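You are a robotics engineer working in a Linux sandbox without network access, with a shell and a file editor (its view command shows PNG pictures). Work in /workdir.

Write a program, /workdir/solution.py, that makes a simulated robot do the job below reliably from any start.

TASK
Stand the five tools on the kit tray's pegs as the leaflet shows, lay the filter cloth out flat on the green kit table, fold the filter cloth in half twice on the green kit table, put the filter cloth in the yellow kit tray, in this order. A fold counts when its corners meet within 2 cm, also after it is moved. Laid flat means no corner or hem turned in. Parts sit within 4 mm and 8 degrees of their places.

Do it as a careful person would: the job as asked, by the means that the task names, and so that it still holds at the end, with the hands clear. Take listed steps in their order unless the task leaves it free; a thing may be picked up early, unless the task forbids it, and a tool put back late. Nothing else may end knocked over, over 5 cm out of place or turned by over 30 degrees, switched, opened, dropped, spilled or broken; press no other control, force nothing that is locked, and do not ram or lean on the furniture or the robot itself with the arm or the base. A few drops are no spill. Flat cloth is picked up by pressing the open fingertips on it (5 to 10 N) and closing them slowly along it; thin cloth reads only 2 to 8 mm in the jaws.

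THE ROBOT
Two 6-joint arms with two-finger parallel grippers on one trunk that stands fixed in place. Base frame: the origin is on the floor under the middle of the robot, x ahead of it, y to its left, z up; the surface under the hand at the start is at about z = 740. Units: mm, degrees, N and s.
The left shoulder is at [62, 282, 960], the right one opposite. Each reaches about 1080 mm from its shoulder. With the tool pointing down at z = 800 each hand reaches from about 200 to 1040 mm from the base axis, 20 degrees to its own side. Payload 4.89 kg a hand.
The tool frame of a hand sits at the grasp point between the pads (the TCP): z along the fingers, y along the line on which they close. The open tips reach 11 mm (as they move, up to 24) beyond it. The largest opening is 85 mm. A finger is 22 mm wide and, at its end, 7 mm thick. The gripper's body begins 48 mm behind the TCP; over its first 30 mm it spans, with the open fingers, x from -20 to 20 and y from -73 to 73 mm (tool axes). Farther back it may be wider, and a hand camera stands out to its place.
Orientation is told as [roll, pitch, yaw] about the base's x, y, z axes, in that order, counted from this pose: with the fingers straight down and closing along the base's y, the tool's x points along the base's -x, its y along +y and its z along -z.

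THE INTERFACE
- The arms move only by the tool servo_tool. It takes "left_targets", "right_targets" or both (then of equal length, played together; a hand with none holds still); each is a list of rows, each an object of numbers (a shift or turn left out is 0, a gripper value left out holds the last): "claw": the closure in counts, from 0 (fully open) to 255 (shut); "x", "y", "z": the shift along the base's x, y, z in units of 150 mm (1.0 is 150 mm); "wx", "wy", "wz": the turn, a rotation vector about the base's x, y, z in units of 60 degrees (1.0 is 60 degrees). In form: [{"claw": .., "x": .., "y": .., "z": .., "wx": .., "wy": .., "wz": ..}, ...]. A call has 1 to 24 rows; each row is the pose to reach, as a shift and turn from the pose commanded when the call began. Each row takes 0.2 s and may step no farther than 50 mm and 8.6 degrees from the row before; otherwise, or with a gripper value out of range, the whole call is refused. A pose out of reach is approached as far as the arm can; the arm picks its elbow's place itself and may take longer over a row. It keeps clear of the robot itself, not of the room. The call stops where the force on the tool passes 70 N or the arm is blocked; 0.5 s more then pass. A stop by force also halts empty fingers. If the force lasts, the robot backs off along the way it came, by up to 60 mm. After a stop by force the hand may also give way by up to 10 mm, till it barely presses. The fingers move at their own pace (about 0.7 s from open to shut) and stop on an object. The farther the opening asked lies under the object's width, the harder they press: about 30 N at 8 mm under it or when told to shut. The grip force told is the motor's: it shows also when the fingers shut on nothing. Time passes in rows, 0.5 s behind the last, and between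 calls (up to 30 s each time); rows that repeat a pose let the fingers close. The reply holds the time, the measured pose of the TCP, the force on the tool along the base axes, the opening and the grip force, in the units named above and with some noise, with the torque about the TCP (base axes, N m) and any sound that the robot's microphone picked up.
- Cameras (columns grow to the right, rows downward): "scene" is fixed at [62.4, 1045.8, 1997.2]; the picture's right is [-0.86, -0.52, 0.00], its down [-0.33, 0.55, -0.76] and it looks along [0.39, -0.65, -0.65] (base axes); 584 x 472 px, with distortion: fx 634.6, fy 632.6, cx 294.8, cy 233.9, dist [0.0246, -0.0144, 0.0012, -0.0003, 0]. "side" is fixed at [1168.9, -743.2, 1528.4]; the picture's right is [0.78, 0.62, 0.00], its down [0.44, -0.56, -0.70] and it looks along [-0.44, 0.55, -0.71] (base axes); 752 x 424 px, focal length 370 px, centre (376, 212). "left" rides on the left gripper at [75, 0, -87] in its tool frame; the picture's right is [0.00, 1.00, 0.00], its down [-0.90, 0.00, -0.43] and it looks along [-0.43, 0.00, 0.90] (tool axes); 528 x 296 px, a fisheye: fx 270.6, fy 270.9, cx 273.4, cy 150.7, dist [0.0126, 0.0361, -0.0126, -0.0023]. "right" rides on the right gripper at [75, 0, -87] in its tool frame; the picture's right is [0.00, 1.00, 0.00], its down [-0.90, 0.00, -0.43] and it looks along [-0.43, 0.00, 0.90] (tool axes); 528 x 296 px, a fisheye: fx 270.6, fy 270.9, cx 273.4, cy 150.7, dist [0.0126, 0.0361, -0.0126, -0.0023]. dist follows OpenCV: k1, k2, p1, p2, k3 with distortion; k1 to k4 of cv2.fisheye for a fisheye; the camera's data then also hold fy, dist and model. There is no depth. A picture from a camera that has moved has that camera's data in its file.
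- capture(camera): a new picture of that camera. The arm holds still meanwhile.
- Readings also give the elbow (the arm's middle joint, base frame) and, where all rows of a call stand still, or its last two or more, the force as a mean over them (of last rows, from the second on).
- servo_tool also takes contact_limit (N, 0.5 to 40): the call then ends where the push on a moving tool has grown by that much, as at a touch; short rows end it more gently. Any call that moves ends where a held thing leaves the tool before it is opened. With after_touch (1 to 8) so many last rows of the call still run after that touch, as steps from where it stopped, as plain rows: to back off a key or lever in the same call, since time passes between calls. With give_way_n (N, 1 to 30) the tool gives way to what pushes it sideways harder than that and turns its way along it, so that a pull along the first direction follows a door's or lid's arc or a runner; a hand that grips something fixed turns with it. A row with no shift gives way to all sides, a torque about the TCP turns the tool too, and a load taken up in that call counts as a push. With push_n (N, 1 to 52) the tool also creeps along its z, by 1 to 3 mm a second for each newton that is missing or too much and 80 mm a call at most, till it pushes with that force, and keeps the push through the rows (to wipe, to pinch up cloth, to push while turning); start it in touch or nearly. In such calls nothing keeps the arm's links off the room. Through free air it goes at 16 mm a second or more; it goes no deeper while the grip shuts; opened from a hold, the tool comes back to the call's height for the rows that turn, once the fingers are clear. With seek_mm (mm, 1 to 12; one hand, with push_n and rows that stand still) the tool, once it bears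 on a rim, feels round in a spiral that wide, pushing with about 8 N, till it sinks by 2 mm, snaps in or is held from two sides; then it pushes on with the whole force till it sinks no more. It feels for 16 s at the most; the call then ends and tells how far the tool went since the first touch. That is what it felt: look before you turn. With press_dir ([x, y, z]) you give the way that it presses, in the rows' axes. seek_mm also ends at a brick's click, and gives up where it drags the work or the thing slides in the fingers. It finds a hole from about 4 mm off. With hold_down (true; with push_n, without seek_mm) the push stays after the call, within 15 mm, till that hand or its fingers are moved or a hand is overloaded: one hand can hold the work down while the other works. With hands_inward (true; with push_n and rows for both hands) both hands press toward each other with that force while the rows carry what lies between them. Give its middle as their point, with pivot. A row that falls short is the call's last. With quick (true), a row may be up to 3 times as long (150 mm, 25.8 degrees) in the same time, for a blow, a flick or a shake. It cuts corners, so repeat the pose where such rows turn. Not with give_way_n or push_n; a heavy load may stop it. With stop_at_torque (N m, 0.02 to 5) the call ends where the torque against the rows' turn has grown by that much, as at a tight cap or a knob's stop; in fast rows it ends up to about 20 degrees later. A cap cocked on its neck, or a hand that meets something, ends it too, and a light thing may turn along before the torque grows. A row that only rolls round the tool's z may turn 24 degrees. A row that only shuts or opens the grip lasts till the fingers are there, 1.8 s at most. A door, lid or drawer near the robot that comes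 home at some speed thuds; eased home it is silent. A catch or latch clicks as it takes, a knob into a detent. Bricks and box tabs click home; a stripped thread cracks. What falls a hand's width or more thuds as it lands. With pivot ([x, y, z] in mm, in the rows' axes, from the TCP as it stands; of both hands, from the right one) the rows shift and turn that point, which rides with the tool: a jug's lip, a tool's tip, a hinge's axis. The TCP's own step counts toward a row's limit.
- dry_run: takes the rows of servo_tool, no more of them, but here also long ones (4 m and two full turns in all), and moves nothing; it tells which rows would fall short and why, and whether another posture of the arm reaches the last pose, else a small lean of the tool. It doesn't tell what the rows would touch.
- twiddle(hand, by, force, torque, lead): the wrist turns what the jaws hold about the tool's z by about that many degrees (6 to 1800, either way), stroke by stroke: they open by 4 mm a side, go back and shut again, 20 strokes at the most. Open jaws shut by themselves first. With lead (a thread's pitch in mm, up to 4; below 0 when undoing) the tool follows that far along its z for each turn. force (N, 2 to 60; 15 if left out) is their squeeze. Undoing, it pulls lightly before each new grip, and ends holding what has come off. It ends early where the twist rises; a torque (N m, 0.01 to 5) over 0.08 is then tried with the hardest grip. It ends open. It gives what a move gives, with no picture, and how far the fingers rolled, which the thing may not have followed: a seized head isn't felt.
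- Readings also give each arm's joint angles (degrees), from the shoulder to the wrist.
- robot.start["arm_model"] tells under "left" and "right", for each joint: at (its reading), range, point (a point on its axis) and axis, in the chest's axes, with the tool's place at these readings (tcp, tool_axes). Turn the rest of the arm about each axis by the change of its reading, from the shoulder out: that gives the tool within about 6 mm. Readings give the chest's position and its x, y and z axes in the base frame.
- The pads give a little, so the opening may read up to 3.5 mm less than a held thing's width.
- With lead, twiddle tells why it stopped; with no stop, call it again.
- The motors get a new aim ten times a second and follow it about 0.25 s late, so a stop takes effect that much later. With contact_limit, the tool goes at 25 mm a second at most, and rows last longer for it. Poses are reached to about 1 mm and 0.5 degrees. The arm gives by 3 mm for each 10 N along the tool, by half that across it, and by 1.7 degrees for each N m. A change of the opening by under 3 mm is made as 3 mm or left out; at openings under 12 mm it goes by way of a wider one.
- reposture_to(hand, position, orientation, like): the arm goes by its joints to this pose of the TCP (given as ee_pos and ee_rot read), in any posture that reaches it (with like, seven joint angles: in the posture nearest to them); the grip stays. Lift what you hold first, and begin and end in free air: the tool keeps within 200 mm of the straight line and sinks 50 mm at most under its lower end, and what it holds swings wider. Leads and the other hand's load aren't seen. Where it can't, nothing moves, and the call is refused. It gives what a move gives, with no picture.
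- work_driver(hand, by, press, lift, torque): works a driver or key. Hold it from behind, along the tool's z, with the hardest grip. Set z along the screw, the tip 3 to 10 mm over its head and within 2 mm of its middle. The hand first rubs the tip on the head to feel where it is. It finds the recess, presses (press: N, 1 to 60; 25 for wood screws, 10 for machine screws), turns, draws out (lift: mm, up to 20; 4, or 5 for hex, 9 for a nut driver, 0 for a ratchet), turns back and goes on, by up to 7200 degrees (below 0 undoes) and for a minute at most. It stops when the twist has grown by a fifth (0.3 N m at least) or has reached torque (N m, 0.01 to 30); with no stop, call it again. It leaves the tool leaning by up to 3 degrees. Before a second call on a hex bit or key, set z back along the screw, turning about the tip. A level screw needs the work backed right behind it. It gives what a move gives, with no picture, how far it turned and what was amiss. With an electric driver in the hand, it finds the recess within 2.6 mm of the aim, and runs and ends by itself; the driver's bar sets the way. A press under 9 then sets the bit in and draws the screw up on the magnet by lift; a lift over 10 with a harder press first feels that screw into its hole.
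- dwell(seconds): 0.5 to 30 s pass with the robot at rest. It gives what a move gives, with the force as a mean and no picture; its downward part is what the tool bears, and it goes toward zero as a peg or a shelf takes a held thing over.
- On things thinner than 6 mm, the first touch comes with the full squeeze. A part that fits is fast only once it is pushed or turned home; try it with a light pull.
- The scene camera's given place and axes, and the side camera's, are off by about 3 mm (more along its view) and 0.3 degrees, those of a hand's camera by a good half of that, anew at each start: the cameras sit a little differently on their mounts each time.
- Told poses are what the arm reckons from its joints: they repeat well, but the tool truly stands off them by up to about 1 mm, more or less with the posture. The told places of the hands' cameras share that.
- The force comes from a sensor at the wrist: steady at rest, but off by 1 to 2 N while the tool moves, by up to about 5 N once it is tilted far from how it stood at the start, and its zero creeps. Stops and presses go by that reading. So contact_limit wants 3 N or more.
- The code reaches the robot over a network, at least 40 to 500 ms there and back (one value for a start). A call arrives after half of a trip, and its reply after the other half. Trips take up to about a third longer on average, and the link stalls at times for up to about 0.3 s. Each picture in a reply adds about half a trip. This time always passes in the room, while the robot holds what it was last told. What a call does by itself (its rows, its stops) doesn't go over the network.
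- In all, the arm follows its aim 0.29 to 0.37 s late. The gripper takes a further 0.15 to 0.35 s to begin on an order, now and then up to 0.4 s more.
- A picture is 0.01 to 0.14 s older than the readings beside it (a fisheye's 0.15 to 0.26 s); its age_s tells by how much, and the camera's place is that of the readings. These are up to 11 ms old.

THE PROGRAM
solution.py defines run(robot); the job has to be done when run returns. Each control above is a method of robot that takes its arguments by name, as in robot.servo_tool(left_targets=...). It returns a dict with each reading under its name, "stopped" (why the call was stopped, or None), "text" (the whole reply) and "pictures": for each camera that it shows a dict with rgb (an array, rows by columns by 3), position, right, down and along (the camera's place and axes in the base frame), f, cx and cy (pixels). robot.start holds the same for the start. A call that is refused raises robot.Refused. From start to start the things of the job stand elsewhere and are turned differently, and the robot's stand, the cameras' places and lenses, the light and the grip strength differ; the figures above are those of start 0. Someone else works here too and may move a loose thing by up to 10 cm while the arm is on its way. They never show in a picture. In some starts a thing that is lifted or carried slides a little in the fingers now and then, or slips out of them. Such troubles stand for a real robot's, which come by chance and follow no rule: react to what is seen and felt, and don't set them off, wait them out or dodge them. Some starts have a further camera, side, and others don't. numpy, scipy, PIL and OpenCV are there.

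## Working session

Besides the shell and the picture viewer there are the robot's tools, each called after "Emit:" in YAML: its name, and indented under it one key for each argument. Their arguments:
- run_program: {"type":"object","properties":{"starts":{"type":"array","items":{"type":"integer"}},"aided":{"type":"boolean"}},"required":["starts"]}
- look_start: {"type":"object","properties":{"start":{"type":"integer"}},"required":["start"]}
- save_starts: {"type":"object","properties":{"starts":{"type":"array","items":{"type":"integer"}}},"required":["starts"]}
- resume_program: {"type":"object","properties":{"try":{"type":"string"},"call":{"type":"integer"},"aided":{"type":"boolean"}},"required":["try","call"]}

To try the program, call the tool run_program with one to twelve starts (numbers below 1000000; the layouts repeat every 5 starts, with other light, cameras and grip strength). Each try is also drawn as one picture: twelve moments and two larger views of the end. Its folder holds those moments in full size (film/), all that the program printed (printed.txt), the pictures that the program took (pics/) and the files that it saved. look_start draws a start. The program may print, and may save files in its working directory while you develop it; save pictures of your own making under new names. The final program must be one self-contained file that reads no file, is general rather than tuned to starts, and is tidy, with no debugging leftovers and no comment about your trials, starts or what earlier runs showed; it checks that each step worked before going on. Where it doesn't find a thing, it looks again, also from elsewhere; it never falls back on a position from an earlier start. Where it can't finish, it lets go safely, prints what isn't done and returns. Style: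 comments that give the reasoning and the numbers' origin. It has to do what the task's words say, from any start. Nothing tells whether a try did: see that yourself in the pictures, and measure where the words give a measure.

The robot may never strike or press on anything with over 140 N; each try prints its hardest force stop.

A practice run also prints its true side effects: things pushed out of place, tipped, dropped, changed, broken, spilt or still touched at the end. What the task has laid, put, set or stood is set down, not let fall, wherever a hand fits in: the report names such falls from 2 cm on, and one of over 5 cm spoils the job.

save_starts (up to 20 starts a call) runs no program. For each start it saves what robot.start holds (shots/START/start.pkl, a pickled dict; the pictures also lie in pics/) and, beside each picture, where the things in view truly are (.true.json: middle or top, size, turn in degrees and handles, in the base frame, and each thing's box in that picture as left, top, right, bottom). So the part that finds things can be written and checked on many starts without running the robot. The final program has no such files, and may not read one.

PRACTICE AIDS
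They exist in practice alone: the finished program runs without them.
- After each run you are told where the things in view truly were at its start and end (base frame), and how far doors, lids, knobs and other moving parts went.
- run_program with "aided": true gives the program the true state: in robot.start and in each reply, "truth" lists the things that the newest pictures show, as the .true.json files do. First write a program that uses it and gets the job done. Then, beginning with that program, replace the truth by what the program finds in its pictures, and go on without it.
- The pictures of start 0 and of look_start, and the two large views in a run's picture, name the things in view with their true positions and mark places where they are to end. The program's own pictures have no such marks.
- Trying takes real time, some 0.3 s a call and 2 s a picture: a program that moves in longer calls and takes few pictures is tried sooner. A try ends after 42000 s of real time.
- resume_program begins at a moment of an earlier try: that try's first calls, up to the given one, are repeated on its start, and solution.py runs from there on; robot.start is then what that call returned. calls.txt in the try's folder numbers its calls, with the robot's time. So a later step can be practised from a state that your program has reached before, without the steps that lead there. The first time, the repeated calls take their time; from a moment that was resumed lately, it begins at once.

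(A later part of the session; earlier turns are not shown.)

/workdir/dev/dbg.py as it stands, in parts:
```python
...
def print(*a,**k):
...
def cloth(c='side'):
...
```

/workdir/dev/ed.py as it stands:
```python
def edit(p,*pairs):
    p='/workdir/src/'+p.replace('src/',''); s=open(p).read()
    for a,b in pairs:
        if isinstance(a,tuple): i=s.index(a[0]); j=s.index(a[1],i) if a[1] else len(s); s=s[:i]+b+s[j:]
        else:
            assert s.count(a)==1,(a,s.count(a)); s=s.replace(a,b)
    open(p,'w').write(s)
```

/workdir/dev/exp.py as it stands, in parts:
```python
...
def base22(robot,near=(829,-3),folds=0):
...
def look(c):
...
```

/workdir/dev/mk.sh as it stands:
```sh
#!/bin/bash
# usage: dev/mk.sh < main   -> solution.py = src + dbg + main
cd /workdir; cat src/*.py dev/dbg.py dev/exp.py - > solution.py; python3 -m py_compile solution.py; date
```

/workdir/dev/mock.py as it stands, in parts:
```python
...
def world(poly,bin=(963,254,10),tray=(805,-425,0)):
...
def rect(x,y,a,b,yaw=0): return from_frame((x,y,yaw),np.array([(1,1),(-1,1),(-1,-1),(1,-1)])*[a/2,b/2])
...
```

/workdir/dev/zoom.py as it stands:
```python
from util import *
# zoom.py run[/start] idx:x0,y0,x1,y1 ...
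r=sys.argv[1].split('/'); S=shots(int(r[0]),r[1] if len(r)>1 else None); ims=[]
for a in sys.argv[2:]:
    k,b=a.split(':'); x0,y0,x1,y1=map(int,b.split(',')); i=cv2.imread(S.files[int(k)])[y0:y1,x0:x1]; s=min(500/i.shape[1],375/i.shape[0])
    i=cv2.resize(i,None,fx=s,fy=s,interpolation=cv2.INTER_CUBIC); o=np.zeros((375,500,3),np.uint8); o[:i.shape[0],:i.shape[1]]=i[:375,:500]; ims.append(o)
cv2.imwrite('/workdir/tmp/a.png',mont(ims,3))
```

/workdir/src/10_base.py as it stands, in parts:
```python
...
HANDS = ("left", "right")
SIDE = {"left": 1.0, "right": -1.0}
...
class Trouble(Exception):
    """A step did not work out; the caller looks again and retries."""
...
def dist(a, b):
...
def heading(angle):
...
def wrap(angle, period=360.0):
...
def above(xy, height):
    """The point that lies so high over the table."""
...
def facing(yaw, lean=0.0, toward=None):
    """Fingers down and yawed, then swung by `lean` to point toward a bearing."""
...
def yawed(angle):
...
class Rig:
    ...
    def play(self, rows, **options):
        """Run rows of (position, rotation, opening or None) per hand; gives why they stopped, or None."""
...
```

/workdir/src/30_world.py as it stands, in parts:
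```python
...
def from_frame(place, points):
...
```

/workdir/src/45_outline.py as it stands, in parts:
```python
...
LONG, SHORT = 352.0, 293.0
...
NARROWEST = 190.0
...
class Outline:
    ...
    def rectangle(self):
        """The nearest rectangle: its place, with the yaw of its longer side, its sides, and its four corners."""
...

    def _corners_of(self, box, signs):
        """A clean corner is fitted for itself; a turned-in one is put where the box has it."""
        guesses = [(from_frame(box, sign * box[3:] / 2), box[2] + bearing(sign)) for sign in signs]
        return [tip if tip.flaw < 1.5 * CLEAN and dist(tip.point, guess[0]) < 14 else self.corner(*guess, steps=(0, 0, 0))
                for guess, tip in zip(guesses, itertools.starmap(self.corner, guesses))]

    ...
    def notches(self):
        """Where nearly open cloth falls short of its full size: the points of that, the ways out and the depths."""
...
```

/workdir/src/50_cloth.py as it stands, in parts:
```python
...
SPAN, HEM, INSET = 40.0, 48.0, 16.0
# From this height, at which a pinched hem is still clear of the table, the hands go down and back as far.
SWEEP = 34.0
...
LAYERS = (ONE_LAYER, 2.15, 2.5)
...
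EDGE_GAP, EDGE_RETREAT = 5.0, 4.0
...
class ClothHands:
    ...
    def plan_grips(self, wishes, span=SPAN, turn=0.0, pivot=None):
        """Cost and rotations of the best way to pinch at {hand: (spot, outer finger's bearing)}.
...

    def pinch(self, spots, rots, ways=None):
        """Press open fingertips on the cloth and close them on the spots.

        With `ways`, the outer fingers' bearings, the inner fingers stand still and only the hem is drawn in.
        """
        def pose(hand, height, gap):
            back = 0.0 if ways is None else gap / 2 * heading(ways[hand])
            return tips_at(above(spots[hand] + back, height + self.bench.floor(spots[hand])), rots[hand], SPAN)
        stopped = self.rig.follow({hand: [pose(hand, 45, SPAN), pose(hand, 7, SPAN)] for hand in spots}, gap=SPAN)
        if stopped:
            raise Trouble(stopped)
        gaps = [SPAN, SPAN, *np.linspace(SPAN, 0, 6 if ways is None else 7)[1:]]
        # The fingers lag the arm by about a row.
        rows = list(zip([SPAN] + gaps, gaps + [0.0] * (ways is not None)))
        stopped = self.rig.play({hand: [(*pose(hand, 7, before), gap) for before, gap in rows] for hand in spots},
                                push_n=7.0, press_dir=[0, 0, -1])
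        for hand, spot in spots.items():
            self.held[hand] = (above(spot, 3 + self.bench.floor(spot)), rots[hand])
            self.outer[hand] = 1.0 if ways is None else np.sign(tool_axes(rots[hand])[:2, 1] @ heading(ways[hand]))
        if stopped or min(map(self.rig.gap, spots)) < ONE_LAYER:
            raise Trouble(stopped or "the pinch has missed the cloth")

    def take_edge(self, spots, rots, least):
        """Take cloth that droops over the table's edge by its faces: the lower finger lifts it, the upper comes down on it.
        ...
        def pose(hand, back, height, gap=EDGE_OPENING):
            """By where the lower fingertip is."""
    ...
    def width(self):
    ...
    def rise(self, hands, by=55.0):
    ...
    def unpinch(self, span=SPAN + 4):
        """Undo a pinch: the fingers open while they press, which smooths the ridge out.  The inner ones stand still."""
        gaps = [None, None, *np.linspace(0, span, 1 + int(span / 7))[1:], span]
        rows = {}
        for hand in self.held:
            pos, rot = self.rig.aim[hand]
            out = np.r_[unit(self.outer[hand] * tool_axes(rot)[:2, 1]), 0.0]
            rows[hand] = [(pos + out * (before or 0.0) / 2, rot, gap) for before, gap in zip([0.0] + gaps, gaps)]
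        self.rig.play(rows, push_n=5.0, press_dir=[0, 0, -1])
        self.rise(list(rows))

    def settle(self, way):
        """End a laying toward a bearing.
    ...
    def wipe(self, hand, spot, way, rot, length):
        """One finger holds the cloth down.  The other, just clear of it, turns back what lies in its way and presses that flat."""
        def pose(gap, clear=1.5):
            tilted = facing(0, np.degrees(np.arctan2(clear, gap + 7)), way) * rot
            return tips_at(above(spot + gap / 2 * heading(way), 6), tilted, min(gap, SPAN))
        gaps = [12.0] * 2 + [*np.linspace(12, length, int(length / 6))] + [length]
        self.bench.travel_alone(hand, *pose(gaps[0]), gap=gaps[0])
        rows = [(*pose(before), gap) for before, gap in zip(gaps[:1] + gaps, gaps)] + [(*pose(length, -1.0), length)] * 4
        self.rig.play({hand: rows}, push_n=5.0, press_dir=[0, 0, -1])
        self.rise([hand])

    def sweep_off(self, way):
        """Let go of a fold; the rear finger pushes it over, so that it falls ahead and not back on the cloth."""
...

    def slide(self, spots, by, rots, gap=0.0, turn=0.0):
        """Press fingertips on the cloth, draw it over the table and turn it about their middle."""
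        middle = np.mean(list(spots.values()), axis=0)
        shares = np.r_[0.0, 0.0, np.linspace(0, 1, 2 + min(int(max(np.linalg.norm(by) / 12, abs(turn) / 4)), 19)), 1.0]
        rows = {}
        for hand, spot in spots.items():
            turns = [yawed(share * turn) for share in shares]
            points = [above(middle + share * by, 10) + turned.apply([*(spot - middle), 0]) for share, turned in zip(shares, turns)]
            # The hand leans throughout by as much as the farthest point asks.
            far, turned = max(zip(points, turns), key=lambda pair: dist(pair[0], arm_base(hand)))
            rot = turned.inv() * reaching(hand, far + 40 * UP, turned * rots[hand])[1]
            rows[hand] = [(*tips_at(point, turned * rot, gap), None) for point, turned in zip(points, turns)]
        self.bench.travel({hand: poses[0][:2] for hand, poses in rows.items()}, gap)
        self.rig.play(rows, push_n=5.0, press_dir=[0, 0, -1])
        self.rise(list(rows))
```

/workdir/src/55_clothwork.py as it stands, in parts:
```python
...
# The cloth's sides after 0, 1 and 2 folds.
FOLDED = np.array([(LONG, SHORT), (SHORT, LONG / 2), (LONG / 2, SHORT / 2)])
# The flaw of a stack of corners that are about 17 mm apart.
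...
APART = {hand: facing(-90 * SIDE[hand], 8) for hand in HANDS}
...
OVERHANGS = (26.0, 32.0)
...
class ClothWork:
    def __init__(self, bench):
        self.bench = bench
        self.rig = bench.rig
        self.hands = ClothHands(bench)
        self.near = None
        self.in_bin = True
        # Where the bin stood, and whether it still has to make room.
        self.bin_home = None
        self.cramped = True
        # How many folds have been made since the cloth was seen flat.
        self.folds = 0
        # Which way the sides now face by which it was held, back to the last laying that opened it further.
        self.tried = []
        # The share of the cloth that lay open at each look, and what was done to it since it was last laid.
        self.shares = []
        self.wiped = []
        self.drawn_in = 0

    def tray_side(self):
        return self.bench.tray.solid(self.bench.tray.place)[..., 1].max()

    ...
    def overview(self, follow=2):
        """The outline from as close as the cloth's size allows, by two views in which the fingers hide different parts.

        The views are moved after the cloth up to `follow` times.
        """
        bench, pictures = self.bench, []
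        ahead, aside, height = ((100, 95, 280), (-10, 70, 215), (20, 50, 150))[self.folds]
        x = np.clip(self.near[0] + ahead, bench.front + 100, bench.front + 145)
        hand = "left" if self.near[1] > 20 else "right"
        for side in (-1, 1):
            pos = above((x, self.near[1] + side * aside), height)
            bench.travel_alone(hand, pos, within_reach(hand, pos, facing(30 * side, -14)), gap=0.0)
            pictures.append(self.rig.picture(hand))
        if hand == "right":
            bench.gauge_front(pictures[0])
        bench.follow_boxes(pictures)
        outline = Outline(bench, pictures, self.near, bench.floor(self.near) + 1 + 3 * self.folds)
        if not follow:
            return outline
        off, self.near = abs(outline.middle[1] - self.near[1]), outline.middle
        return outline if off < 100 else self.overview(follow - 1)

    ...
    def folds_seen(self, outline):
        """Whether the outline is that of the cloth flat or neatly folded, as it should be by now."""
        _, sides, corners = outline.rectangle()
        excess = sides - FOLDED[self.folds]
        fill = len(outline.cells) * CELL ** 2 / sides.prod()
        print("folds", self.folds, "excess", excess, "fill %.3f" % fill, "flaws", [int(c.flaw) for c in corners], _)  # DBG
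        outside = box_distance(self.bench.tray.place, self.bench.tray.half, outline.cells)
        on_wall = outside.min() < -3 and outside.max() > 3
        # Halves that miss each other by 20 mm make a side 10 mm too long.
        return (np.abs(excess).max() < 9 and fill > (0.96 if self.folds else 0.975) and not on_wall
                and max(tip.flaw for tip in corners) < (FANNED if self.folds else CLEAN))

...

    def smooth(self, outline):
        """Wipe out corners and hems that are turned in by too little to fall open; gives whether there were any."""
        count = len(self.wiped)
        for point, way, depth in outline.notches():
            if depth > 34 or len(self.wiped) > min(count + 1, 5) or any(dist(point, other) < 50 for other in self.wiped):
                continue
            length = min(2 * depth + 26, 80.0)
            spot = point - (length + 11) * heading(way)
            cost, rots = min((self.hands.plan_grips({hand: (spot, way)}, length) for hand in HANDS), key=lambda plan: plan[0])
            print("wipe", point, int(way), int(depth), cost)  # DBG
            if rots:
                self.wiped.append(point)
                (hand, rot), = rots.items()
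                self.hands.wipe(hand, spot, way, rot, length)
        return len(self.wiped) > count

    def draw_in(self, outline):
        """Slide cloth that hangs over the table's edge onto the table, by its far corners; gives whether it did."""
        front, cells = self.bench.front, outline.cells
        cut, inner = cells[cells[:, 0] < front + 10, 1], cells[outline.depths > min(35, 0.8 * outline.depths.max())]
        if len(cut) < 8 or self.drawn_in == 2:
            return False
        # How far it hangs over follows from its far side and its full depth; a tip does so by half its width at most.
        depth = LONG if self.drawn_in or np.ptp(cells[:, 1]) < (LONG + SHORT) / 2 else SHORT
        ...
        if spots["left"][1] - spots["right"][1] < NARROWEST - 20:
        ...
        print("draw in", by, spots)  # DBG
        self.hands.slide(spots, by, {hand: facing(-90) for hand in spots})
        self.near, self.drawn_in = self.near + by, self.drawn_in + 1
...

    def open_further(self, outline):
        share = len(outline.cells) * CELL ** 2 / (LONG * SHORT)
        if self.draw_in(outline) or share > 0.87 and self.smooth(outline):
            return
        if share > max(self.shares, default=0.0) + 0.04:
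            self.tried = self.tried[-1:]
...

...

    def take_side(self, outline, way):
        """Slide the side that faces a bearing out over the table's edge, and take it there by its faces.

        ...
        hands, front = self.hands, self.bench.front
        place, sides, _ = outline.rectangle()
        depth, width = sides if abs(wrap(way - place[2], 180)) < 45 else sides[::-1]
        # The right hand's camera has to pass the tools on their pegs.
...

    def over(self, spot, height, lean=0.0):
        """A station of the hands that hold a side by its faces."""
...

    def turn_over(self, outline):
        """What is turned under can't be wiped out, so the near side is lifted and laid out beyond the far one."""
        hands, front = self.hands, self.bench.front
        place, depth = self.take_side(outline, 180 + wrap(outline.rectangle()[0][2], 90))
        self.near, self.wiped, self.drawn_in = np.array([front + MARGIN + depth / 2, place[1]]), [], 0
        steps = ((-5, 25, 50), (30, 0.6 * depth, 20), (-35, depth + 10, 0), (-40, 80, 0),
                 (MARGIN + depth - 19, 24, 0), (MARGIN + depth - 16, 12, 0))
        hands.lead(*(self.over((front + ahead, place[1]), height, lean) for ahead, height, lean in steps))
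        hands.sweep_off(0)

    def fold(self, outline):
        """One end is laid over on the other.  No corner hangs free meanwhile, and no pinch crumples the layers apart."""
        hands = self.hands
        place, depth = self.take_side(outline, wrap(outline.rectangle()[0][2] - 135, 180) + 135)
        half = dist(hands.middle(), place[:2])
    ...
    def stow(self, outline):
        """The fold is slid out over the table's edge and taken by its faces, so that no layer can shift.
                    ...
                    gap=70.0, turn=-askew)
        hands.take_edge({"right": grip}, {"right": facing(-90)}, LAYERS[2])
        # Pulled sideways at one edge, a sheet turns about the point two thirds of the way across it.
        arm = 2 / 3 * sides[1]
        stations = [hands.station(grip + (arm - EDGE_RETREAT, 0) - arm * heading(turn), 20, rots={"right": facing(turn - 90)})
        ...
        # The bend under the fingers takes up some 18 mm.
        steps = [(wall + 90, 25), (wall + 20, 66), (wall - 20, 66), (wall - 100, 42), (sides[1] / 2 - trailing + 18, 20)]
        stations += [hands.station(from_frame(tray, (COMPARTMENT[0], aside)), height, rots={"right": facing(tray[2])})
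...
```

View /workdir/runs/054_start22/film.png

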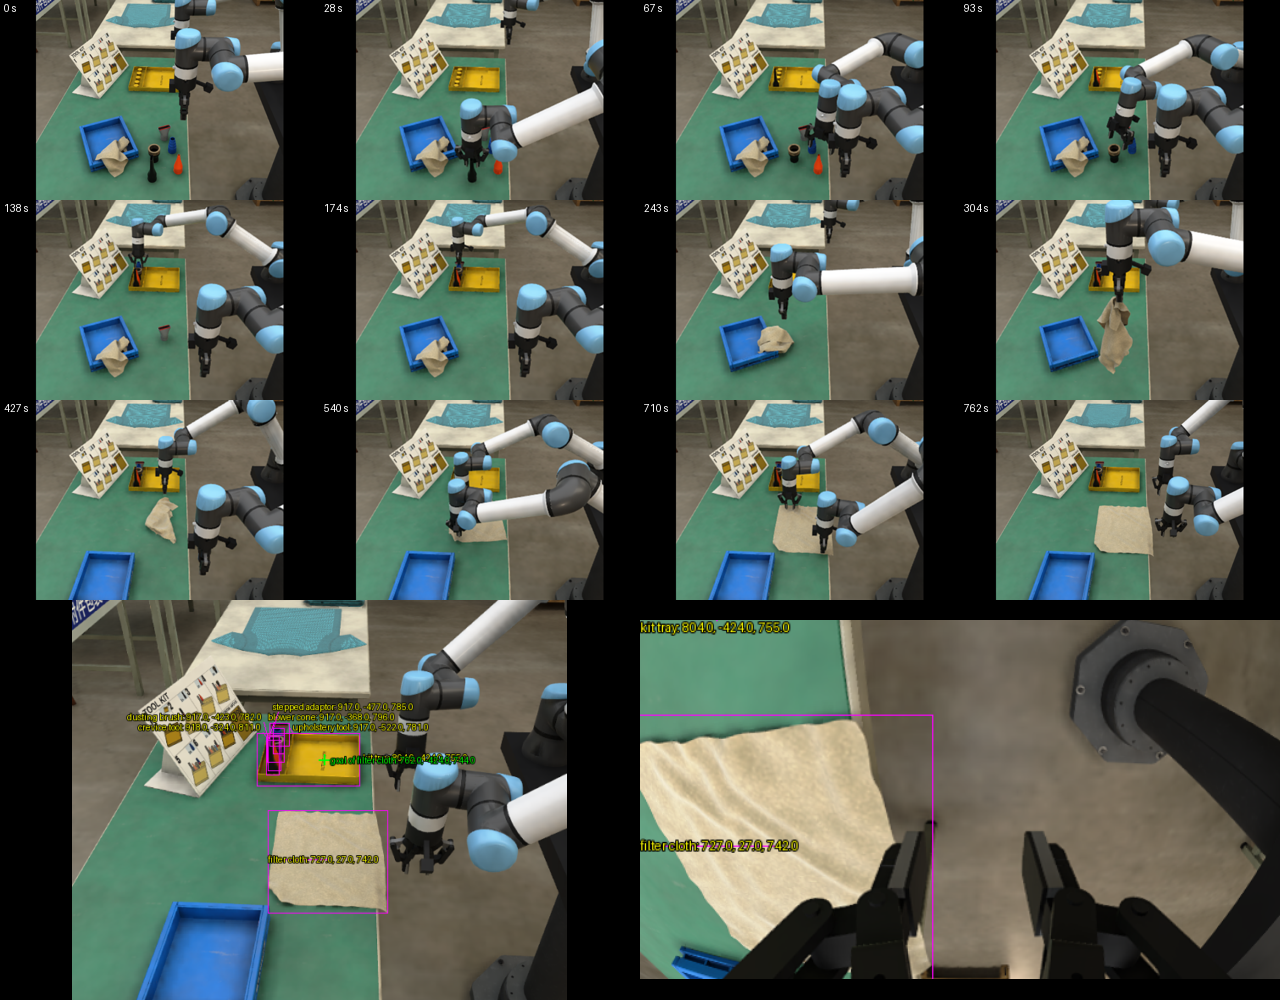

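```bash
cd /workdir
cd dev; python3 - <<'E'
from ed import edit
edit('55_clothwork.py',
(('    def take_side(self','    def over(self'),'''    def take_side(self, outline):
        """Slide the side that is to be folded over out over the table's edge, and take it there by its faces.

        That is the near side of the open cloth, or the left end of the folded one.  Gives the cloth's place and its depth.
        """
        hands, front = self.hands, self.bench.front
        place, (depth, width) = outline.square()
        if self.folds == 1 and depth < width:
            place[2], depth, width = place[2] - 90, width, depth
        # The right hand's camera has to pass the tools on their pegs.
        self.near = np.array([front - OVERHANGS[0] + depth / 2, self.tray_side() + 145 + width / 2])
        # One layer wrinkles unless it is pulled by its near corners.  Two are stiff enough to be turned on the spot,
        # by hands on a diagonal, since one straight behind the other would touch its wrist.
        spots = {hand: (-SIDE[hand] * depth / 4 if self.folds else 40 - depth / 2, SIDE[hand] * (width / 2 - 25)) for hand in HANDS}
        for _ in range(3):
            rots = {hand: yawed(place[2]) * (facing(45 - 45 * SIDE[hand]) if self.folds else APART[hand]) for hand in HANDS}
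            hands.slide({hand: from_frame(place, spots[hand]) for hand in HANDS}, place, np.r_[self.near, 0], rots, 30.0 * self.folds)
            place, (shown, _) = self.overview(follow=0).square()
            place[:2] = from_frame(place, ((shown - depth) / 2, 0))
            print("slid", place - np.r_[self.near, 0], shown, _)  # DBG
            if abs(place[0] - self.near[0]) + abs(place[2]) * np.radians(width / 2) < 5:
                break
        else:
            raise Trouble("the cloth does not slide to the table's edge")
        ends = {hand: from_frame(place, (-depth / 2, SIDE[hand] * (width / 2 - INSET - 2))) for hand in HANDS}
        hands.take_edge({hand: np.array([front - EDGE_GAP, y]) for hand, (_, y) in ends.items()}, APART, LAYERS[self.folds])
        return place, depth

'''),
('self.take_side(outline, 180 + wrap(outline.rectangle()[0][2], 90))','self.take_side(outline)'),
('self.take_side(outline, wrap(outline.rectangle()[0][2] - 135, 180) + 135)','self.take_side(outline)'),
('''FOLDED = np.array([(LONG, SHORT), (SHORT, LONG / 2), (LONG / 2, SHORT / 2)])''','''FOLDED = [[(LONG, SHORT)], [(SHORT, LONG / 2), (LONG, SHORT / 2)], [(LONG / 2, SHORT / 2)]]'''),
('''        excess = sides - FOLDED[self.folds]
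''','''        excess = min(sides - FOLDED[self.folds], key=np.linalg.norm)
'''),
('"left" if self.near[1] > 20 else','"left" if self.near[1] > 60 else'),
('''        self.hands.slide(spots, by, {hand: facing(-90) for hand in spots})''','''        self.hands.slide(spots, np.zeros(3), np.r_[by, 0], {hand: facing(-90) for hand in spots})'''),
(('''        place, sides, _ = outline.rectangle()
        grip, askew''','''        hands.take_edge({"right": grip}'''),'''        place, (depth, _) = outline.square()
        grip, trailing = np.array([bench.front - EDGE_GAP, self.tray_side() + 300]), depth - OVERHANGS[1] + EDGE_GAP
        hands.slide({"right": place[:2]}, place, np.r_[grip + (trailing - depth / 2, 0), 0], {"right": facing(place[2])}, 70.0)
'''),
('arm = 2 / 3 * sides[1]','arm = 2 / 3 * depth'),
('(sides[1] / 2 - trailing + 18, 20)','(depth / 2 - trailing + 18, 20)'),
)
edit('50_cloth.py',
(('    def slide(self','            # The hand leans throughout'),'''    def slide(self, spots, start, goal, rots, gap=0.0):
        """Press fingertips on the cloth, and draw it over the table from one place (x, y, yaw) to another."""
        by, turn = (goal - start)[:2], goal[2] - start[2]
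        shares = np.r_[0.0, 0.0, np.linspace(0, 1, 2 + min(int(max(np.linalg.norm(by) / 12, abs(turn) / 4)), 19)), 1.0]
        rows = {}
        for hand, spot in spots.items():
            turns = [yawed(share * turn) for share in shares]
            points = [above(start[:2] + share * by, 10) + turned.apply([*(spot - start[:2]), 0]) for share, turned in zip(shares, turns)]
'''))
edit('45_outline.py',
('''    def _corners_of(''','''    def square(self):
        """The same rectangle as the robot faces it: its place, with the least yaw, and its depth and width."""
        place, sides, _ = self.rectangle()
        return np.r_[place[:2], wrap(place[2], 90)], sides if abs(wrap(place[2], 180)) < 45 else sides[::-1]

    def _corners_of('''))
E
cat > m5.py <<'E'
from mock import *
bin=(960,380,0)
for name,poly,folds,after,op in (('over long',rect(829,-3,293,352,-8),0,(293,352),'turn_over'),('over short',rect(800,-30,352,293,5),0,(352,293),'turn_over'),
   ('fold y',rect(790,-20,293,352,-8),0,(293,352),'fold'),('fold x',rect(800,-20,352,293,-8),0,(352,293),'fold'),('fold 45',rect(840,-20,352,293,40),0,(352,293),'fold'),
   ('fold2',rect(838,-6,176,293,2),1,(293,176),'fold'),('fold2b',rect(793,23,146,352,-2),1,(352,146),'fold'),('stow',rect(793,-65,146,176,-2),2,(146,176),'stow'),('stowb',rect(837,-80,176,146,-2),2,(176,146),'stow')):
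    r,c=world(poly,bin); c.folds=folds; c.cramped=False; print('==',name)
    def f(*a,rise=c.hands.rise): r.poly=rect(599-26+after[0]/2,-153+after[1]/2,*after); rise(*a)
    c.hands.rise=f
    try: getattr(c,op)(c.overview())
    except Trouble as e: print('TROUBLE',e)
    print('t',int(r.t))
E
python3 m5.py 2>&1 | tail -60
```

```text
== over long
slid [-1.7 -0.1  0. ] 264.0 352.0
t 47
== over short
slid [-0.1  0.5  0. ] 319.99993896484375 293.99993896484375
t 46
== fold y
slid [-2.1 -0.3  0. ] 264.0 352.0
t 44
== fold x
slid [-0.2  0.1  0. ] 321.99993896484375 293.99993896484375
t 45
== fold 45
slid [0.2 0.8 0. ] 320.0 294.0
t 46
== fold2
slid [3.1 1.7 0. ] 262.0 174.0
t 47
== fold2b
slid [ 2.7 -0.5  0. ] 320.0 144.0
t 48
== stow
t 38
== stowb
t 39
```

```bash
cd /workdir; dev/mk.sh <<'E'
LIMIT=2400; REPEAT=3
def run(robot):
    c=base22(robot)
    o,ok=look(c)
    c.turn_over(o)
    for i in range(4):
        o,ok=look(c)
        if ok or not (c.draw_in(o) or c.smooth(o)): break
    if not ok: return
    for i in range(2):
        c.fold(o); o,ok=look(c)
    c.stow(o); look(c)
E
```

```text
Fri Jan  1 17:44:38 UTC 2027
```

Emit:
resume_program:
  try: "053_start22"
  call: 310
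  aided: true

```text
start 22: the program crashed; ended at 756 s after 28 calls; force stops 0; side effects: wk bin was pushed out of place; picture: runs/055_start22/film.png
truly, at the start (base frame, mm): crevice tool middle [762.0, 348.0, 807.0], turned -93.0 degrees; blower cone middle [653.0, 300.0, 792.0], turned -72.0 degrees; dusting brush middle [761.0, 243.0, 778.0], turned -100.0 degrees; stepped adaptor middle [681.0, 186.0, 781.0], turned -104.0 degrees; upholstery tool middle [722.0, 104.0, 777.0], turned -66.0 degrees; filter cloth middle [941.0, 236.0, 777.0], its own corners [[895.0, 232.0, 764.0], [898.0, 140.0, 768.0], [1014.0, 299.0, 787.0], [921.0, 351.0, 744.0]], 18% lying open; green kit table top [965.0, -100.0, 740.0], turned -90.0 degrees; yellow kit tray top [762.0, -425.0, 744.0], turned -90.0 degrees; kit tray middle [805.0, -425.0, 755.0], turned -90.0 degrees
truly, at the end (base frame, mm): crevice tool middle [918.0, -324.0, 811.0], turned -90.0 degrees; blower cone middle [917.0, -368.0, 796.0], turned -48.0 degrees; dusting brush middle [917.0, -423.0, 782.0], turned -53.0 degrees; stepped adaptor middle [917.0, -477.0, 785.0], turned -89.0 degrees; upholstery tool middle [917.0, -522.0, 781.0], turned -88.0 degrees; filter cloth middle [756.0, 51.0, 742.0], its own corners [[576.0, 195.0, 729.0], [835.0, 218.0, 748.0], [935.0, -93.0, 741.0], [658.0, -146.0, 748.0]], 96% lying open; green kit table top [965.0, -100.0, 740.0], turned -90.0 degrees; yellow kit tray top [762.0, -424.0, 744.0], turned -90.0 degrees; cloth bin middle [958.0, 378.0, 762.0], turned -90.0 degrees
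Traceback (most recent call last):
  File "solution.py", line 2243, in run
    c.turn_over(o)
    ~~~~~~~~~~~^^^
  File "solution.py", line 2012, in turn_over
    place, depth = self.take_side(outline)
                   ~~~~~~~~~~~~~~^^^^^^^^^
  File "solution.py", line 2000, in take_side
    raise Trouble("the cloth does not slide to the table's edge")
<run_path>.Trouble: the cloth does not slide to the table's edge
```

```bash
cd /workdir; cat > dev/c4.sh <<'E'
#!/bin/bash
# c4.sh run start : dev log without routine lines
cat /workdir/runs/$(printf %03d $1)_start${2:-*}/log.txt | awk '/PIC.*overview/{c++; if(c%2) next} {print}' | grep -v -E "^[0-9]+ t[0-9/]+ (overview|rise|park|jaws|take_corners|look_over|gauge)" | sed 's/ F\[[^]]*\]//g; s/ right overview<[a-z_]*//' | grep -v -E "take_edge.* g6[56]\.|pinch<.* g(39|40)\.|wipe<.* g1[12]\." | cut -c1-${W:-170}
E
chmod +x dev/c4.sh; dev/c4.sh 55
```

```text
4 PIC 1 [[712,198,1],[960,130,9],[947,-199,1],[666,-152,8]] 0.96 12.0
# folds 0 excess [ 1.9 -0.8] fill 0.994 flaws [79, 88, 129, 1752] [828.   -2.3  81.7]
5 t707/11 slide<take_side L [745.4,166.5,35.2] [0,-8,-98] g0.0/26 R [700.8,-139.7,35.8] [0,-8,82] g0.0/27
6 t710/19 slide<take_side L [616.5,180.1,26.0] [0,-8,-90] g0.0/26 R [616.2,-129.5,25.4] [0,-8,90] g0.0/27
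12 PIC 3 [[580,196,-4],[842,215,8],[937,-97,1],[660,-147,8]] 0.96 11.0
# slid [36.  23.5 11.3] 291.5110778808594 353.1498718261719
13 t725/32 slide<take_side L [623.1,180.1,34.8] [0,-8,-79] g0.0/26 R [683.7,-124.2,35.4] [0,-8,101] g0.0/26
14 t727/37 slide<take_side L [616.0,180.6,26.6] [0,-8,-90] g0.0/26 R [615.0,-130.0,28.9] [0,-8,90] g0.0/27
20 PIC 5 [[577,196,-8],[838,217,8],[936,-94,1],[659,-146,8]] 0.96 11.0
# slid [34.6 25.1 11.4] 289.4571533203125 352.6048583984375
21 t742/51 slide<take_side L [622.2,180.7,34.9] [0,-8,-79] g0.0/27 R [683.3,-122.6,34.8] [0,-8,101] g0.0/26
22 t744/56 slide<take_side L [615.9,179.8,26.2] [0,-8,-90] g0.0/26 R [615.6,-130.4,28.7] [0,-8,90] g0.0/27
28 PIC 7 [[576,195,-11],[835,218,8],[935,-93,1],[658,-146,8]] 0.96 11.0
# slid [33.  25.7 12. ] 291.33502197265625 352.1581726074219
```

```bash
cd /workdir; grep -E "slide" runs/055_start22/log.txt | cut -c1-220; cd dev; python3 show.py 55 22 2,3 2 528
```

```text
5 t707/11 slide<take_side L [745.4,166.5,35.2] [0,-8,-98] F[0,0,0] g0.0/26 R [700.8,-139.7,35.8] [0,-8,82] F[0,0,1] g0.0/27
6 t710/19 slide<take_side L [616.5,180.1,26.0] [0,-8,-90] F[1,0,4] g0.0/26 R [616.2,-129.5,25.4] [0,-8,90] F[3,-1,6] g0.0/27
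7 t712/21 rise<slide L [615.9,180.0,78.5] [0,-8,-90] F[0,-1,-1] g0.0/26 R [615.4,-130.0,78.1] [0,-8,90] F[0,0,0] g0.0/27
13 t725/32 slide<take_side L [623.1,180.1,34.8] [0,-8,-79] F[0,0,0] g0.0/26 R [683.7,-124.2,35.4] [0,-8,101] F[0,0,1] g0.0/26
14 t727/37 slide<take_side L [616.0,180.6,26.6] [0,-8,-90] F[1,1,4] g0.0/26 R [615.0,-130.0,28.9] [0,-8,90] F[0,0,1] g0.0/27
15 t728/39 rise<slide L [614.9,181.0,79.3] [0,-8,-90] F[0,0,-1] g0.0/26 R [615.2,-130.1,83.5] [0,-8,90] F[0,0,1] g0.0/27
21 t742/51 slide<take_side L [622.2,180.7,34.9] [0,-8,-79] F[0,0,-1] g0.0/27 R [683.3,-122.6,34.8] [0,-8,101] F[0,0,1] g0.0/26
22 t744/56 slide<take_side L [615.9,179.8,26.2] [0,-8,-90] F[0,0,4] g0.0/26 R [615.6,-130.4,28.7] [0,-8,90] F[0,0,1] g0.0/27
23 t746/58 rise<slide L [616.1,179.9,79.3] [0,-8,-90] F[0,0,-1] g0.0/27 R [615.6,-130.6,84.0] [0,-8,90] F[0,0,0] g0.0/27
```

View /workdir/tmp/a.png

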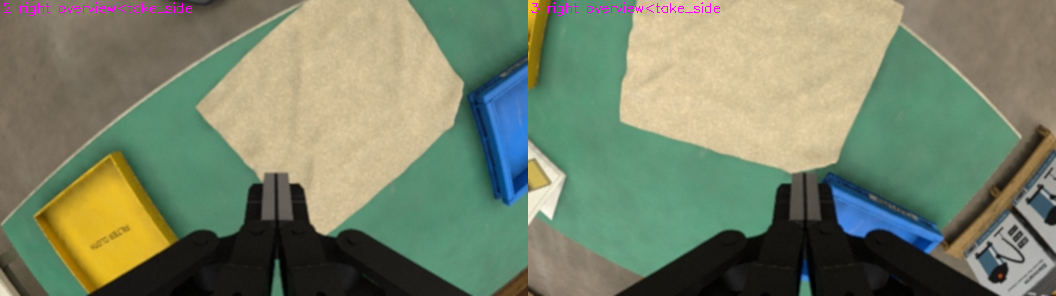

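```bash
cd /workdir/dev; python3 - <<'E'
from ed import edit
edit('50_cloth.py',
('''    def pinch(self, spots, rots, ways=None):''','''    def press(self, rows, force=6.0):
        """Play up to 20 rows while the fingertips bear on the cloth.  They first stand still, as a press may creep in at 3 mm/s."""
        return self.rig.play({hand: poses[:1] * 4 + poses for hand, poses in rows.items()}, push_n=force, press_dir=[0, 0, -1])

    def pinch(self, spots, rots, ways=None):'''),
('pose(hand, 45, SPAN), pose(hand, 7, SPAN)]','pose(hand, 45, SPAN), pose(hand, HOVER, SPAN)]'),
('''        gaps = [SPAN, SPAN, *np.linspace(SPAN, 0, 6 if ways is None else 7)[1:]]
''','''        gaps = [*np.linspace(SPAN, 0, 6 if ways is None else 7)]
'''),
('''        stopped = self.rig.play({hand: [(*pose(hand, 7, before), gap) for before, gap in rows] for hand in spots},
                                push_n=7.0, press_dir=[0, 0, -1])
''','''        stopped = self.press({hand: [(*pose(hand, HOVER, before), gap) for before, gap in rows] for hand in spots}, 7.0)
'''),
('gaps = [None, None, *np.linspace(0, span','gaps = [None, *np.linspace(0, span'),
('''        self.rig.play(rows, push_n=5.0, press_dir=[0, 0, -1])
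        self.rise(list(rows))

    def settle''','''        self.press(rows, 5.0)
        self.rise(list(rows))

    def settle'''),
('gap / 2 * heading(way), 6), tilted','gap / 2 * heading(way), HOVER), tilted'),
('gaps = [12.0] * 2 + [*np.linspace(12, length, int(length / 6))] + [length]','gaps = [*np.linspace(12, length, int(length / 6)), length]'),
('''        self.rig.play({hand: rows}, push_n=5.0, press_dir=[0, 0, -1])''','''        self.press({hand: rows}, 5.0)'''),
('shares = np.r_[0.0, 0.0, np.linspace(0, 1, 2 + min(int(max(np.linalg.norm(by) / 12, abs(turn) / 4)), 19)), 1.0]','shares = np.r_[np.linspace(0, 1, 2 + min(int(max(np.linalg.norm(by) / 12, abs(turn) / 4)), 17)), 1.0]'),
('share * by, 10) + turned','share * by, HOVER) + turned'),
('''        self.rig.play(rows, push_n=5.0, press_dir=[0, 0, -1])
        self.rise(list(rows))
''','''        self.press(rows)
        self.rise(list(rows))
'''),
('# From this height, at which','# A press begins with the fingertips this far over the table.\nHOVER = 4.0\n# From this height, at which'),
)
E
python3 m5.py | grep -v slid; cd ..; dev/mk.sh <<'E'
LIMIT=2400; REPEAT=3
def run(robot):
    c=base22(robot)
    o,ok=look(c)
    c.turn_over(o)
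    for i in range(4):
        o,ok=look(c)
        if ok or not (c.draw_in(o) or c.smooth(o)): break
    if not ok: return
    for i in range(2):
        c.fold(o); o,ok=look(c)
    c.stow(o); look(c)
E
```

```text
== over long
t 47
== over short
t 47
== fold y
t 45
== fold x
t 45
== fold 45
t 46
== fold2
t 47
== fold2b
t 48
== stow
t 39
== stowb
t 39
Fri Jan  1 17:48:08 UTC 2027
```

Emit:
resume_program:
  try: "053_start22"
  call: 310
  aided: true

```text
start 22: the program ran to its end; ended at 771 s after 31 calls; force stops 0; side effects: wk bin was pushed out of place; picture: runs/056_start22/film.png
truly, at the start (base frame, mm): crevice tool middle [762.0, 348.0, 807.0], turned -93.0 degrees; blower cone middle [653.0, 300.0, 792.0], turned -72.0 degrees; dusting brush middle [761.0, 243.0, 778.0], turned -100.0 degrees; stepped adaptor middle [681.0, 186.0, 781.0], turned -104.0 degrees; upholstery tool middle [722.0, 104.0, 777.0], turned -66.0 degrees; filter cloth middle [941.0, 236.0, 777.0], its own corners [[895.0, 232.0, 764.0], [898.0, 140.0, 768.0], [1014.0, 299.0, 787.0], [921.0, 351.0, 744.0]], 18% lying open; green kit table top [965.0, -100.0, 740.0], turned -90.0 degrees; yellow kit tray top [762.0, -425.0, 744.0], turned -90.0 degrees; kit tray middle [805.0, -425.0, 755.0], turned -90.0 degrees
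truly, at the end (base frame, mm): crevice tool middle [918.0, -324.0, 811.0], turned -90.0 degrees; blower cone middle [917.0, -368.0, 796.0], turned -48.0 degrees; dusting brush middle [917.0, -423.0, 782.0], turned -53.0 degrees; stepped adaptor middle [917.0, -477.0, 785.0], turned -89.0 degrees; upholstery tool middle [917.0, -522.0, 781.0], turned -88.0 degrees; filter cloth middle [774.0, 27.0, 742.0], its own corners [[924.0, 203.0, 741.0], [655.0, 176.0, 753.0], [629.0, -151.0, 741.0], [918.0, -148.0, 741.0]], 99% lying open; green kit table top [965.0, -100.0, 740.0], turned -90.0 degrees; yellow kit tray top [762.0, -424.0, 744.0], turned -90.0 degrees; cloth bin middle [958.0, 378.0, 762.0], turned -90.0 degrees
```

```bash
cd /workdir; dev/c4.sh 56
```

```text
4 PIC 1 [[712,198,1],[960,130,9],[947,-199,1],[666,-152,8]] 0.96 12.0
# folds 0 excess [ 1.9 -0.8] fill 0.994 flaws [79, 88, 129, 1752] [828.   -2.3  81.7]
5 t707/13 slide<take_side L [745.7,166.5,28.6] [0,-8,-98] g0.0/26 R [700.1,-140.2,29.2] [0,-8,82] g0.0/27
6 t711/24 press<slide L [617.2,180.3,26.2] [0,-8,-90] g0.0/26 R [615.7,-129.8,26.6] [0,-8,90] g0.0/27
12 PIC 3 [[580,204,-10],[839,173,9],[872,-152,1],[583,-145,4]] 0.97 12.0
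# slid [3.3 0.  0. ] 266.0 356.0
16 t734/49 take_edge<take_side L [572.6,187.4,16.1] [60,-4,-97] g2.0/36 R [571.3,-137.0,15.1] [-60,-4,97] g1.7/37
17 t741/71 lead<turn_over L [819.9,187.2,61.8] [0,-8,-90] g1.7/37 R [819.3,-137.1,62.3] [0,-8,90] g1.7/37
18 t742/76 lead<turn_over L [897.1,187.6,37.5] [0,-8,-90] g1.7/36 R [896.1,-136.9,38.2] [0,-8,90] g1.7/37
20 t746/84 sweep_off<turn_over L [939.8,187.6,85.1] [0,-8,-90] g21.4/0 R [939.2,-137.5,84.4] [-2,-9,90] g21.4/0
24 PIC 5 [[924,203,1],[662,174,4],[629,-151,1],[918,-148,1]] 0.99 15.0
# folds 0 excess [2. 5.] fill 0.989 flaws [2634, 90, 74, 134] [770.  26.  90.]
# wipe [623.5 166.8] 145 13 5.448360572966436
26 t763/103 press<wipe L [653.6,146.4,22.0] [1,0,-124] g52.8/2
31 PIC 7 [[924,203,1],[655,176,13],[629,-151,1],[918,-148,1]] 0.99 24.0
# folds 0 excess [4. 5.] fill 0.986 flaws [1714, 70, 98, 102] [772.  27.  90.]
```

```bash
cd /workdir/dev; python3 zoom.py 56 4:180,0,528,261 5:100,0,448,261 6:180,0,528,261 7:100,0,448,261 5:290,0,410,90 7:290,0,410,90
```

```text
(no output)
```

View /workdir/tmp/a.png

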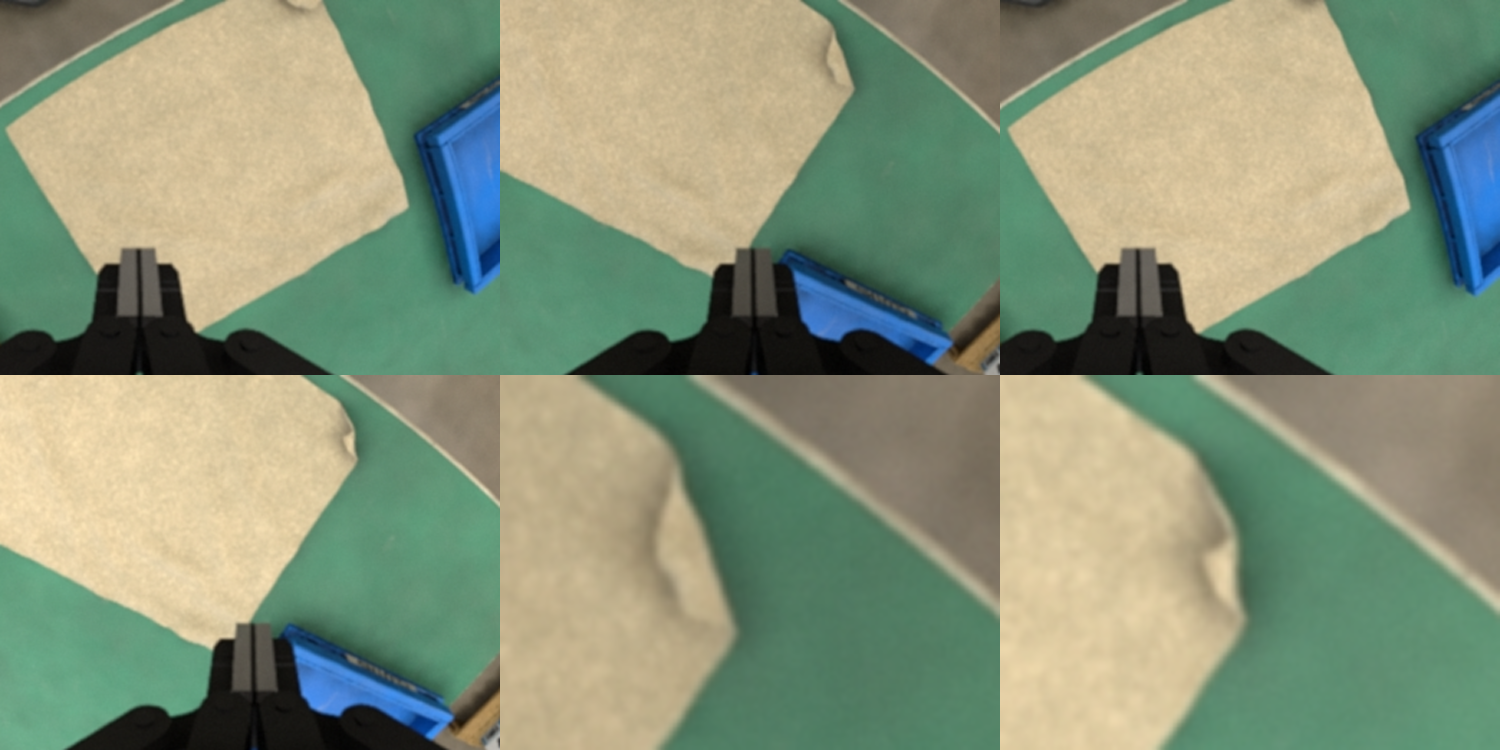

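```bash
cd /workdir
cd dev; python3 - <<'E'
from ed import edit
edit('55_clothwork.py',
(('    def smooth(self','    def draw_in(self'),'''    def smooth(self, outline):
        """Wipe out corners and hems that are turned in by too little to fall open; gives whether there were any.

        A place is wiped again only if the last time has changed it.
        """
        count = len(self.wiped)
        for point, way, depth in outline.notches():
            before = [old if i < count else depth for i, (other, old) in enumerate(self.wiped) if dist(point, other) < 50]
            if depth > 45 or len(self.wiped) > min(count + 1, 7) or before and abs(before[-1] - depth) < 3:
                continue
            # The flap's tip lies twice as far in as its crease.
            length, spot = min(2 * depth + 26, 80.0), point - (2 * depth + 37) * heading(way)
            cost, rots = min((self.hands.plan_grips({hand: (spot, way)}, length) for hand in HANDS), key=lambda plan: plan[0])
            print("wipe", point, int(way), int(depth), cost)  # DBG
            if rots:
                self.wiped.append((point, depth))
                (hand, rot), = rots.items()
                self.hands.wipe(hand, spot, way, rot, length)
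        return len(self.wiped) > count

'''),
('''        # One layer wrinkles unless''','''        ends = dict(zip(HANDS, outline.hem(place, depth)))
        # One layer wrinkles unless'''),
('else 40 - depth / 2, SIDE[hand] * (width / 2 - 25))','else 40 - depth / 2, ends[hand] - SIDE[hand] * 25)'),
('''        ends = {hand: from_frame(place, (-depth / 2, SIDE[hand] * (width / 2 - INSET - 2))) for hand in HANDS}
        hands.take_edge({hand: np.array([front - EDGE_GAP, y]) for hand, (_, y) in ends.items()}, APART, LAYERS[self.folds])
''','''        ys = {hand: from_frame(place, (-depth / 2, ends[hand] - SIDE[hand] * (INSET + 3)))[1] for hand in HANDS}
        hands.take_edge({hand: np.array([front - EDGE_GAP, y]) for hand, y in ys.items()}, APART, LAYERS[self.folds])
'''),
('''        """What is turned under can't be wiped out, so the near side is lifted and laid out beyond the far one."""
        hands, front = self.hands, self.bench.front
''','''        """What is turned under can't be wiped out, so the near side is lifted and laid out beyond the far one.

        Gives whether that side is straight enough to be taken.
        """
        hands, front = self.hands, self.bench.front
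        place, (depth, _) = outline.square()
        if abs(place[2]) > 25 or np.ptp(outline.hem(place, depth)) < NARROWEST:
            return False
        self.turned += 1
'''),
('''        hands.sweep_off(0)
''','''        hands.sweep_off(0)
        return True
'''),
('''        if self.draw_in(outline) or share > 0.87 and self.smooth(outline):
            return
''','''        if self.draw_in(outline) or share > 0.87 and (self.smooth(outline) or self.turned < 2 and self.turn_over(outline)):
            return
        self.turned = 0
'''),
('''        self.drawn_in = 0

''','''        self.drawn_in = 0
        self.turned = 0

'''),
)
edit('45_outline.py',
('''    def _corners_of(''','''    def hem(self, place, depth):
        """How far to the left and to the right of such a rectangle's middle the cloth reaches along its near side."""
        ahead, aside = (heading(place[2] + turn) @ (self.cells - place[:2]).T for turn in (0, 90))
        aside = aside[ahead < max(-depth / 2, ahead.min()) + 12]
        return aside.max(), aside.min()

    def _corners_of('''))
E
python3 m5.py | grep -v slid | tr '\n' ' '; cd ..; dev/mk.sh <<'E'
LIMIT=2400; REPEAT=3
def run(robot):
    c=base22(robot)
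    o,ok=look(c)
    c.turn_over(o)
    for i in range(4):
        o,ok=look(c)
        if ok or not (c.draw_in(o) or c.smooth(o)): break
    if not ok: return
    for i in range(2):
        c.fold(o); o,ok=look(c)
    c.stow(o); look(c)
E
```

```text
== over long t 47 == over short t 47 == fold y t 45 == fold x t 45 == fold 45 t 46 == fold2 t 47 == fold2b t 48 == stow t 39 == stowb t 39 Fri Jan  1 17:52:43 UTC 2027
```

Emit:
resume_program:
  try: "053_start22"
  call: 310
  aided: true

```text
start 22: the program ran to its end; ended at 810 s after 46 calls; force stops 0; side effects: wk bin was pushed out of place; picture: runs/057_start22/film.png
truly, at the start (base frame, mm): crevice tool middle [762.0, 348.0, 807.0], turned -93.0 degrees; blower cone middle [653.0, 300.0, 792.0], turned -72.0 degrees; dusting brush middle [761.0, 243.0, 778.0], turned -100.0 degrees; stepped adaptor middle [681.0, 186.0, 781.0], turned -104.0 degrees; upholstery tool middle [722.0, 104.0, 777.0], turned -66.0 degrees; filter cloth middle [941.0, 236.0, 777.0], its own corners [[895.0, 232.0, 764.0], [898.0, 140.0, 768.0], [1014.0, 299.0, 787.0], [921.0, 351.0, 744.0]], 18% lying open; green kit table top [965.0, -100.0, 740.0], turned -90.0 degrees; yellow kit tray top [762.0, -425.0, 744.0], turned -90.0 degrees; kit tray middle [805.0, -425.0, 755.0], turned -90.0 degrees
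truly, at the end (base frame, mm): crevice tool middle [918.0, -324.0, 811.0], turned -90.0 degrees; blower cone middle [917.0, -368.0, 796.0], turned -48.0 degrees; dusting brush middle [917.0, -423.0, 782.0], turned -53.0 degrees; stepped adaptor middle [917.0, -477.0, 785.0], turned -89.0 degrees; upholstery tool middle [917.0, -522.0, 781.0], turned -88.0 degrees; filter cloth middle [775.0, 25.0, 742.0], its own corners [[925.0, 201.0, 741.0], [654.0, 181.0, 767.0], [630.0, -153.0, 741.0], [920.0, -149.0, 741.0]], 99% lying open; green kit table top [965.0, -100.0, 740.0], turned -90.0 degrees; yellow kit tray top [762.0, -424.0, 744.0], turned -90.0 degrees; cloth bin middle [958.0, 378.0, 762.0], turned -90.0 degrees
```

```bash
cd /workdir; dev/c4.sh 57
```

```text
4 PIC 1 [[712,198,1],[960,130,9],[947,-199,1],[666,-152,8]] 0.96 12.0
# folds 0 excess [ 1.9 -0.8] fill 0.994 flaws [79, 88, 129, 1752] [828.   -2.3  81.7]
5 t708/15 slide<take_side L [745.9,170.7,28.9] [0,-8,-98] g0.0/26 R [700.8,-137.8,29.5] [0,-8,82] g0.0/27
6 t711/29 press<slide L [617.3,184.0,26.3] [0,-8,-90] g0.0/26 R [616.3,-127.0,26.7] [0,-8,90] g0.0/27
12 PIC 3 [[580,204,-8],[840,173,9],[873,-153,1],[584,-145,5]] 0.97 12.0
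# slid [5.3 1.  0. ] 266.0 354.0
13 t726/45 slide<take_side L [620.7,184.7,29.5] [0,-8,-90] g0.0/26 R [620.8,-127.7,29.4] [0,-8,90] g0.0/26
14 t728/51 press<slide L [617.4,184.7,26.4] [0,-8,-90] g0.0/26 R [616.5,-127.9,26.6] [0,-8,90] g0.0/26
20 PIC 5 [[579,204,-12],[837,173,9],[870,-153,1],[580,-145,2]] 0.96 12.0
# slid [1.3 0.  0. ] 264.0 352.0
24 t752/79 take_edge<take_side L [571.7,190.3,14.5] [60,-4,-97] g1.7/37 R [572.5,-134.6,15.8] [-60,-4,97] g2.0/37
25 t758/103 lead<turn_over L [821.1,187.2,61.7] [0,-8,-90] g1.7/37 R [821.1,-137.7,60.6] [0,-8,90] g1.7/37
26 t759/108 lead<turn_over L [897.8,186.5,37.0] [0,-8,-90] g1.7/36 R [897.4,-137.7,35.5] [0,-8,90] g1.7/37
28 t762/115 sweep_off<turn_over L [939.4,186.4,84.3] [0,-8,-90] g21.4/0 R [939.2,-138.3,84.1] [-2,-9,90] g21.4/0
32 PIC 7 [[925,201,1],[663,172,4],[630,-153,1],[920,-149,1]] 0.98 15.0
# folds 0 excess [4. 5.] fill 0.985 flaws [2418, 82, 102, 114] [774.  23.  90.]
# wipe [625. 201.] 144 34 5.615011765779693
34 t781/139 press<wipe L [678.5,161.9,14.4] [0,0,-125] g80.5/2
39 PIC 9 [[925,201,1],[652,180,20],[630,-153,1],[920,-149,1]] 0.99 20.0
# folds 0 excess [4. 5.] fill 0.993 flaws [822, 74, 106, 98] [774.  23.  90.]
# wipe [625. 201.] 136 17 6.01008720516802
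41 t801/166 press<wipe L [655.3,173.2,20.1] [0,0,-134] g60.4/2
46 PIC 11 [[925,201,1],[654,181,27],[630,-153,1],[920,-149,1]] 0.99 27.0
# folds 0 excess [4. 1.] fill 1.001 flaws [822, 78, 106, 98] [774.  23.  90.]
```

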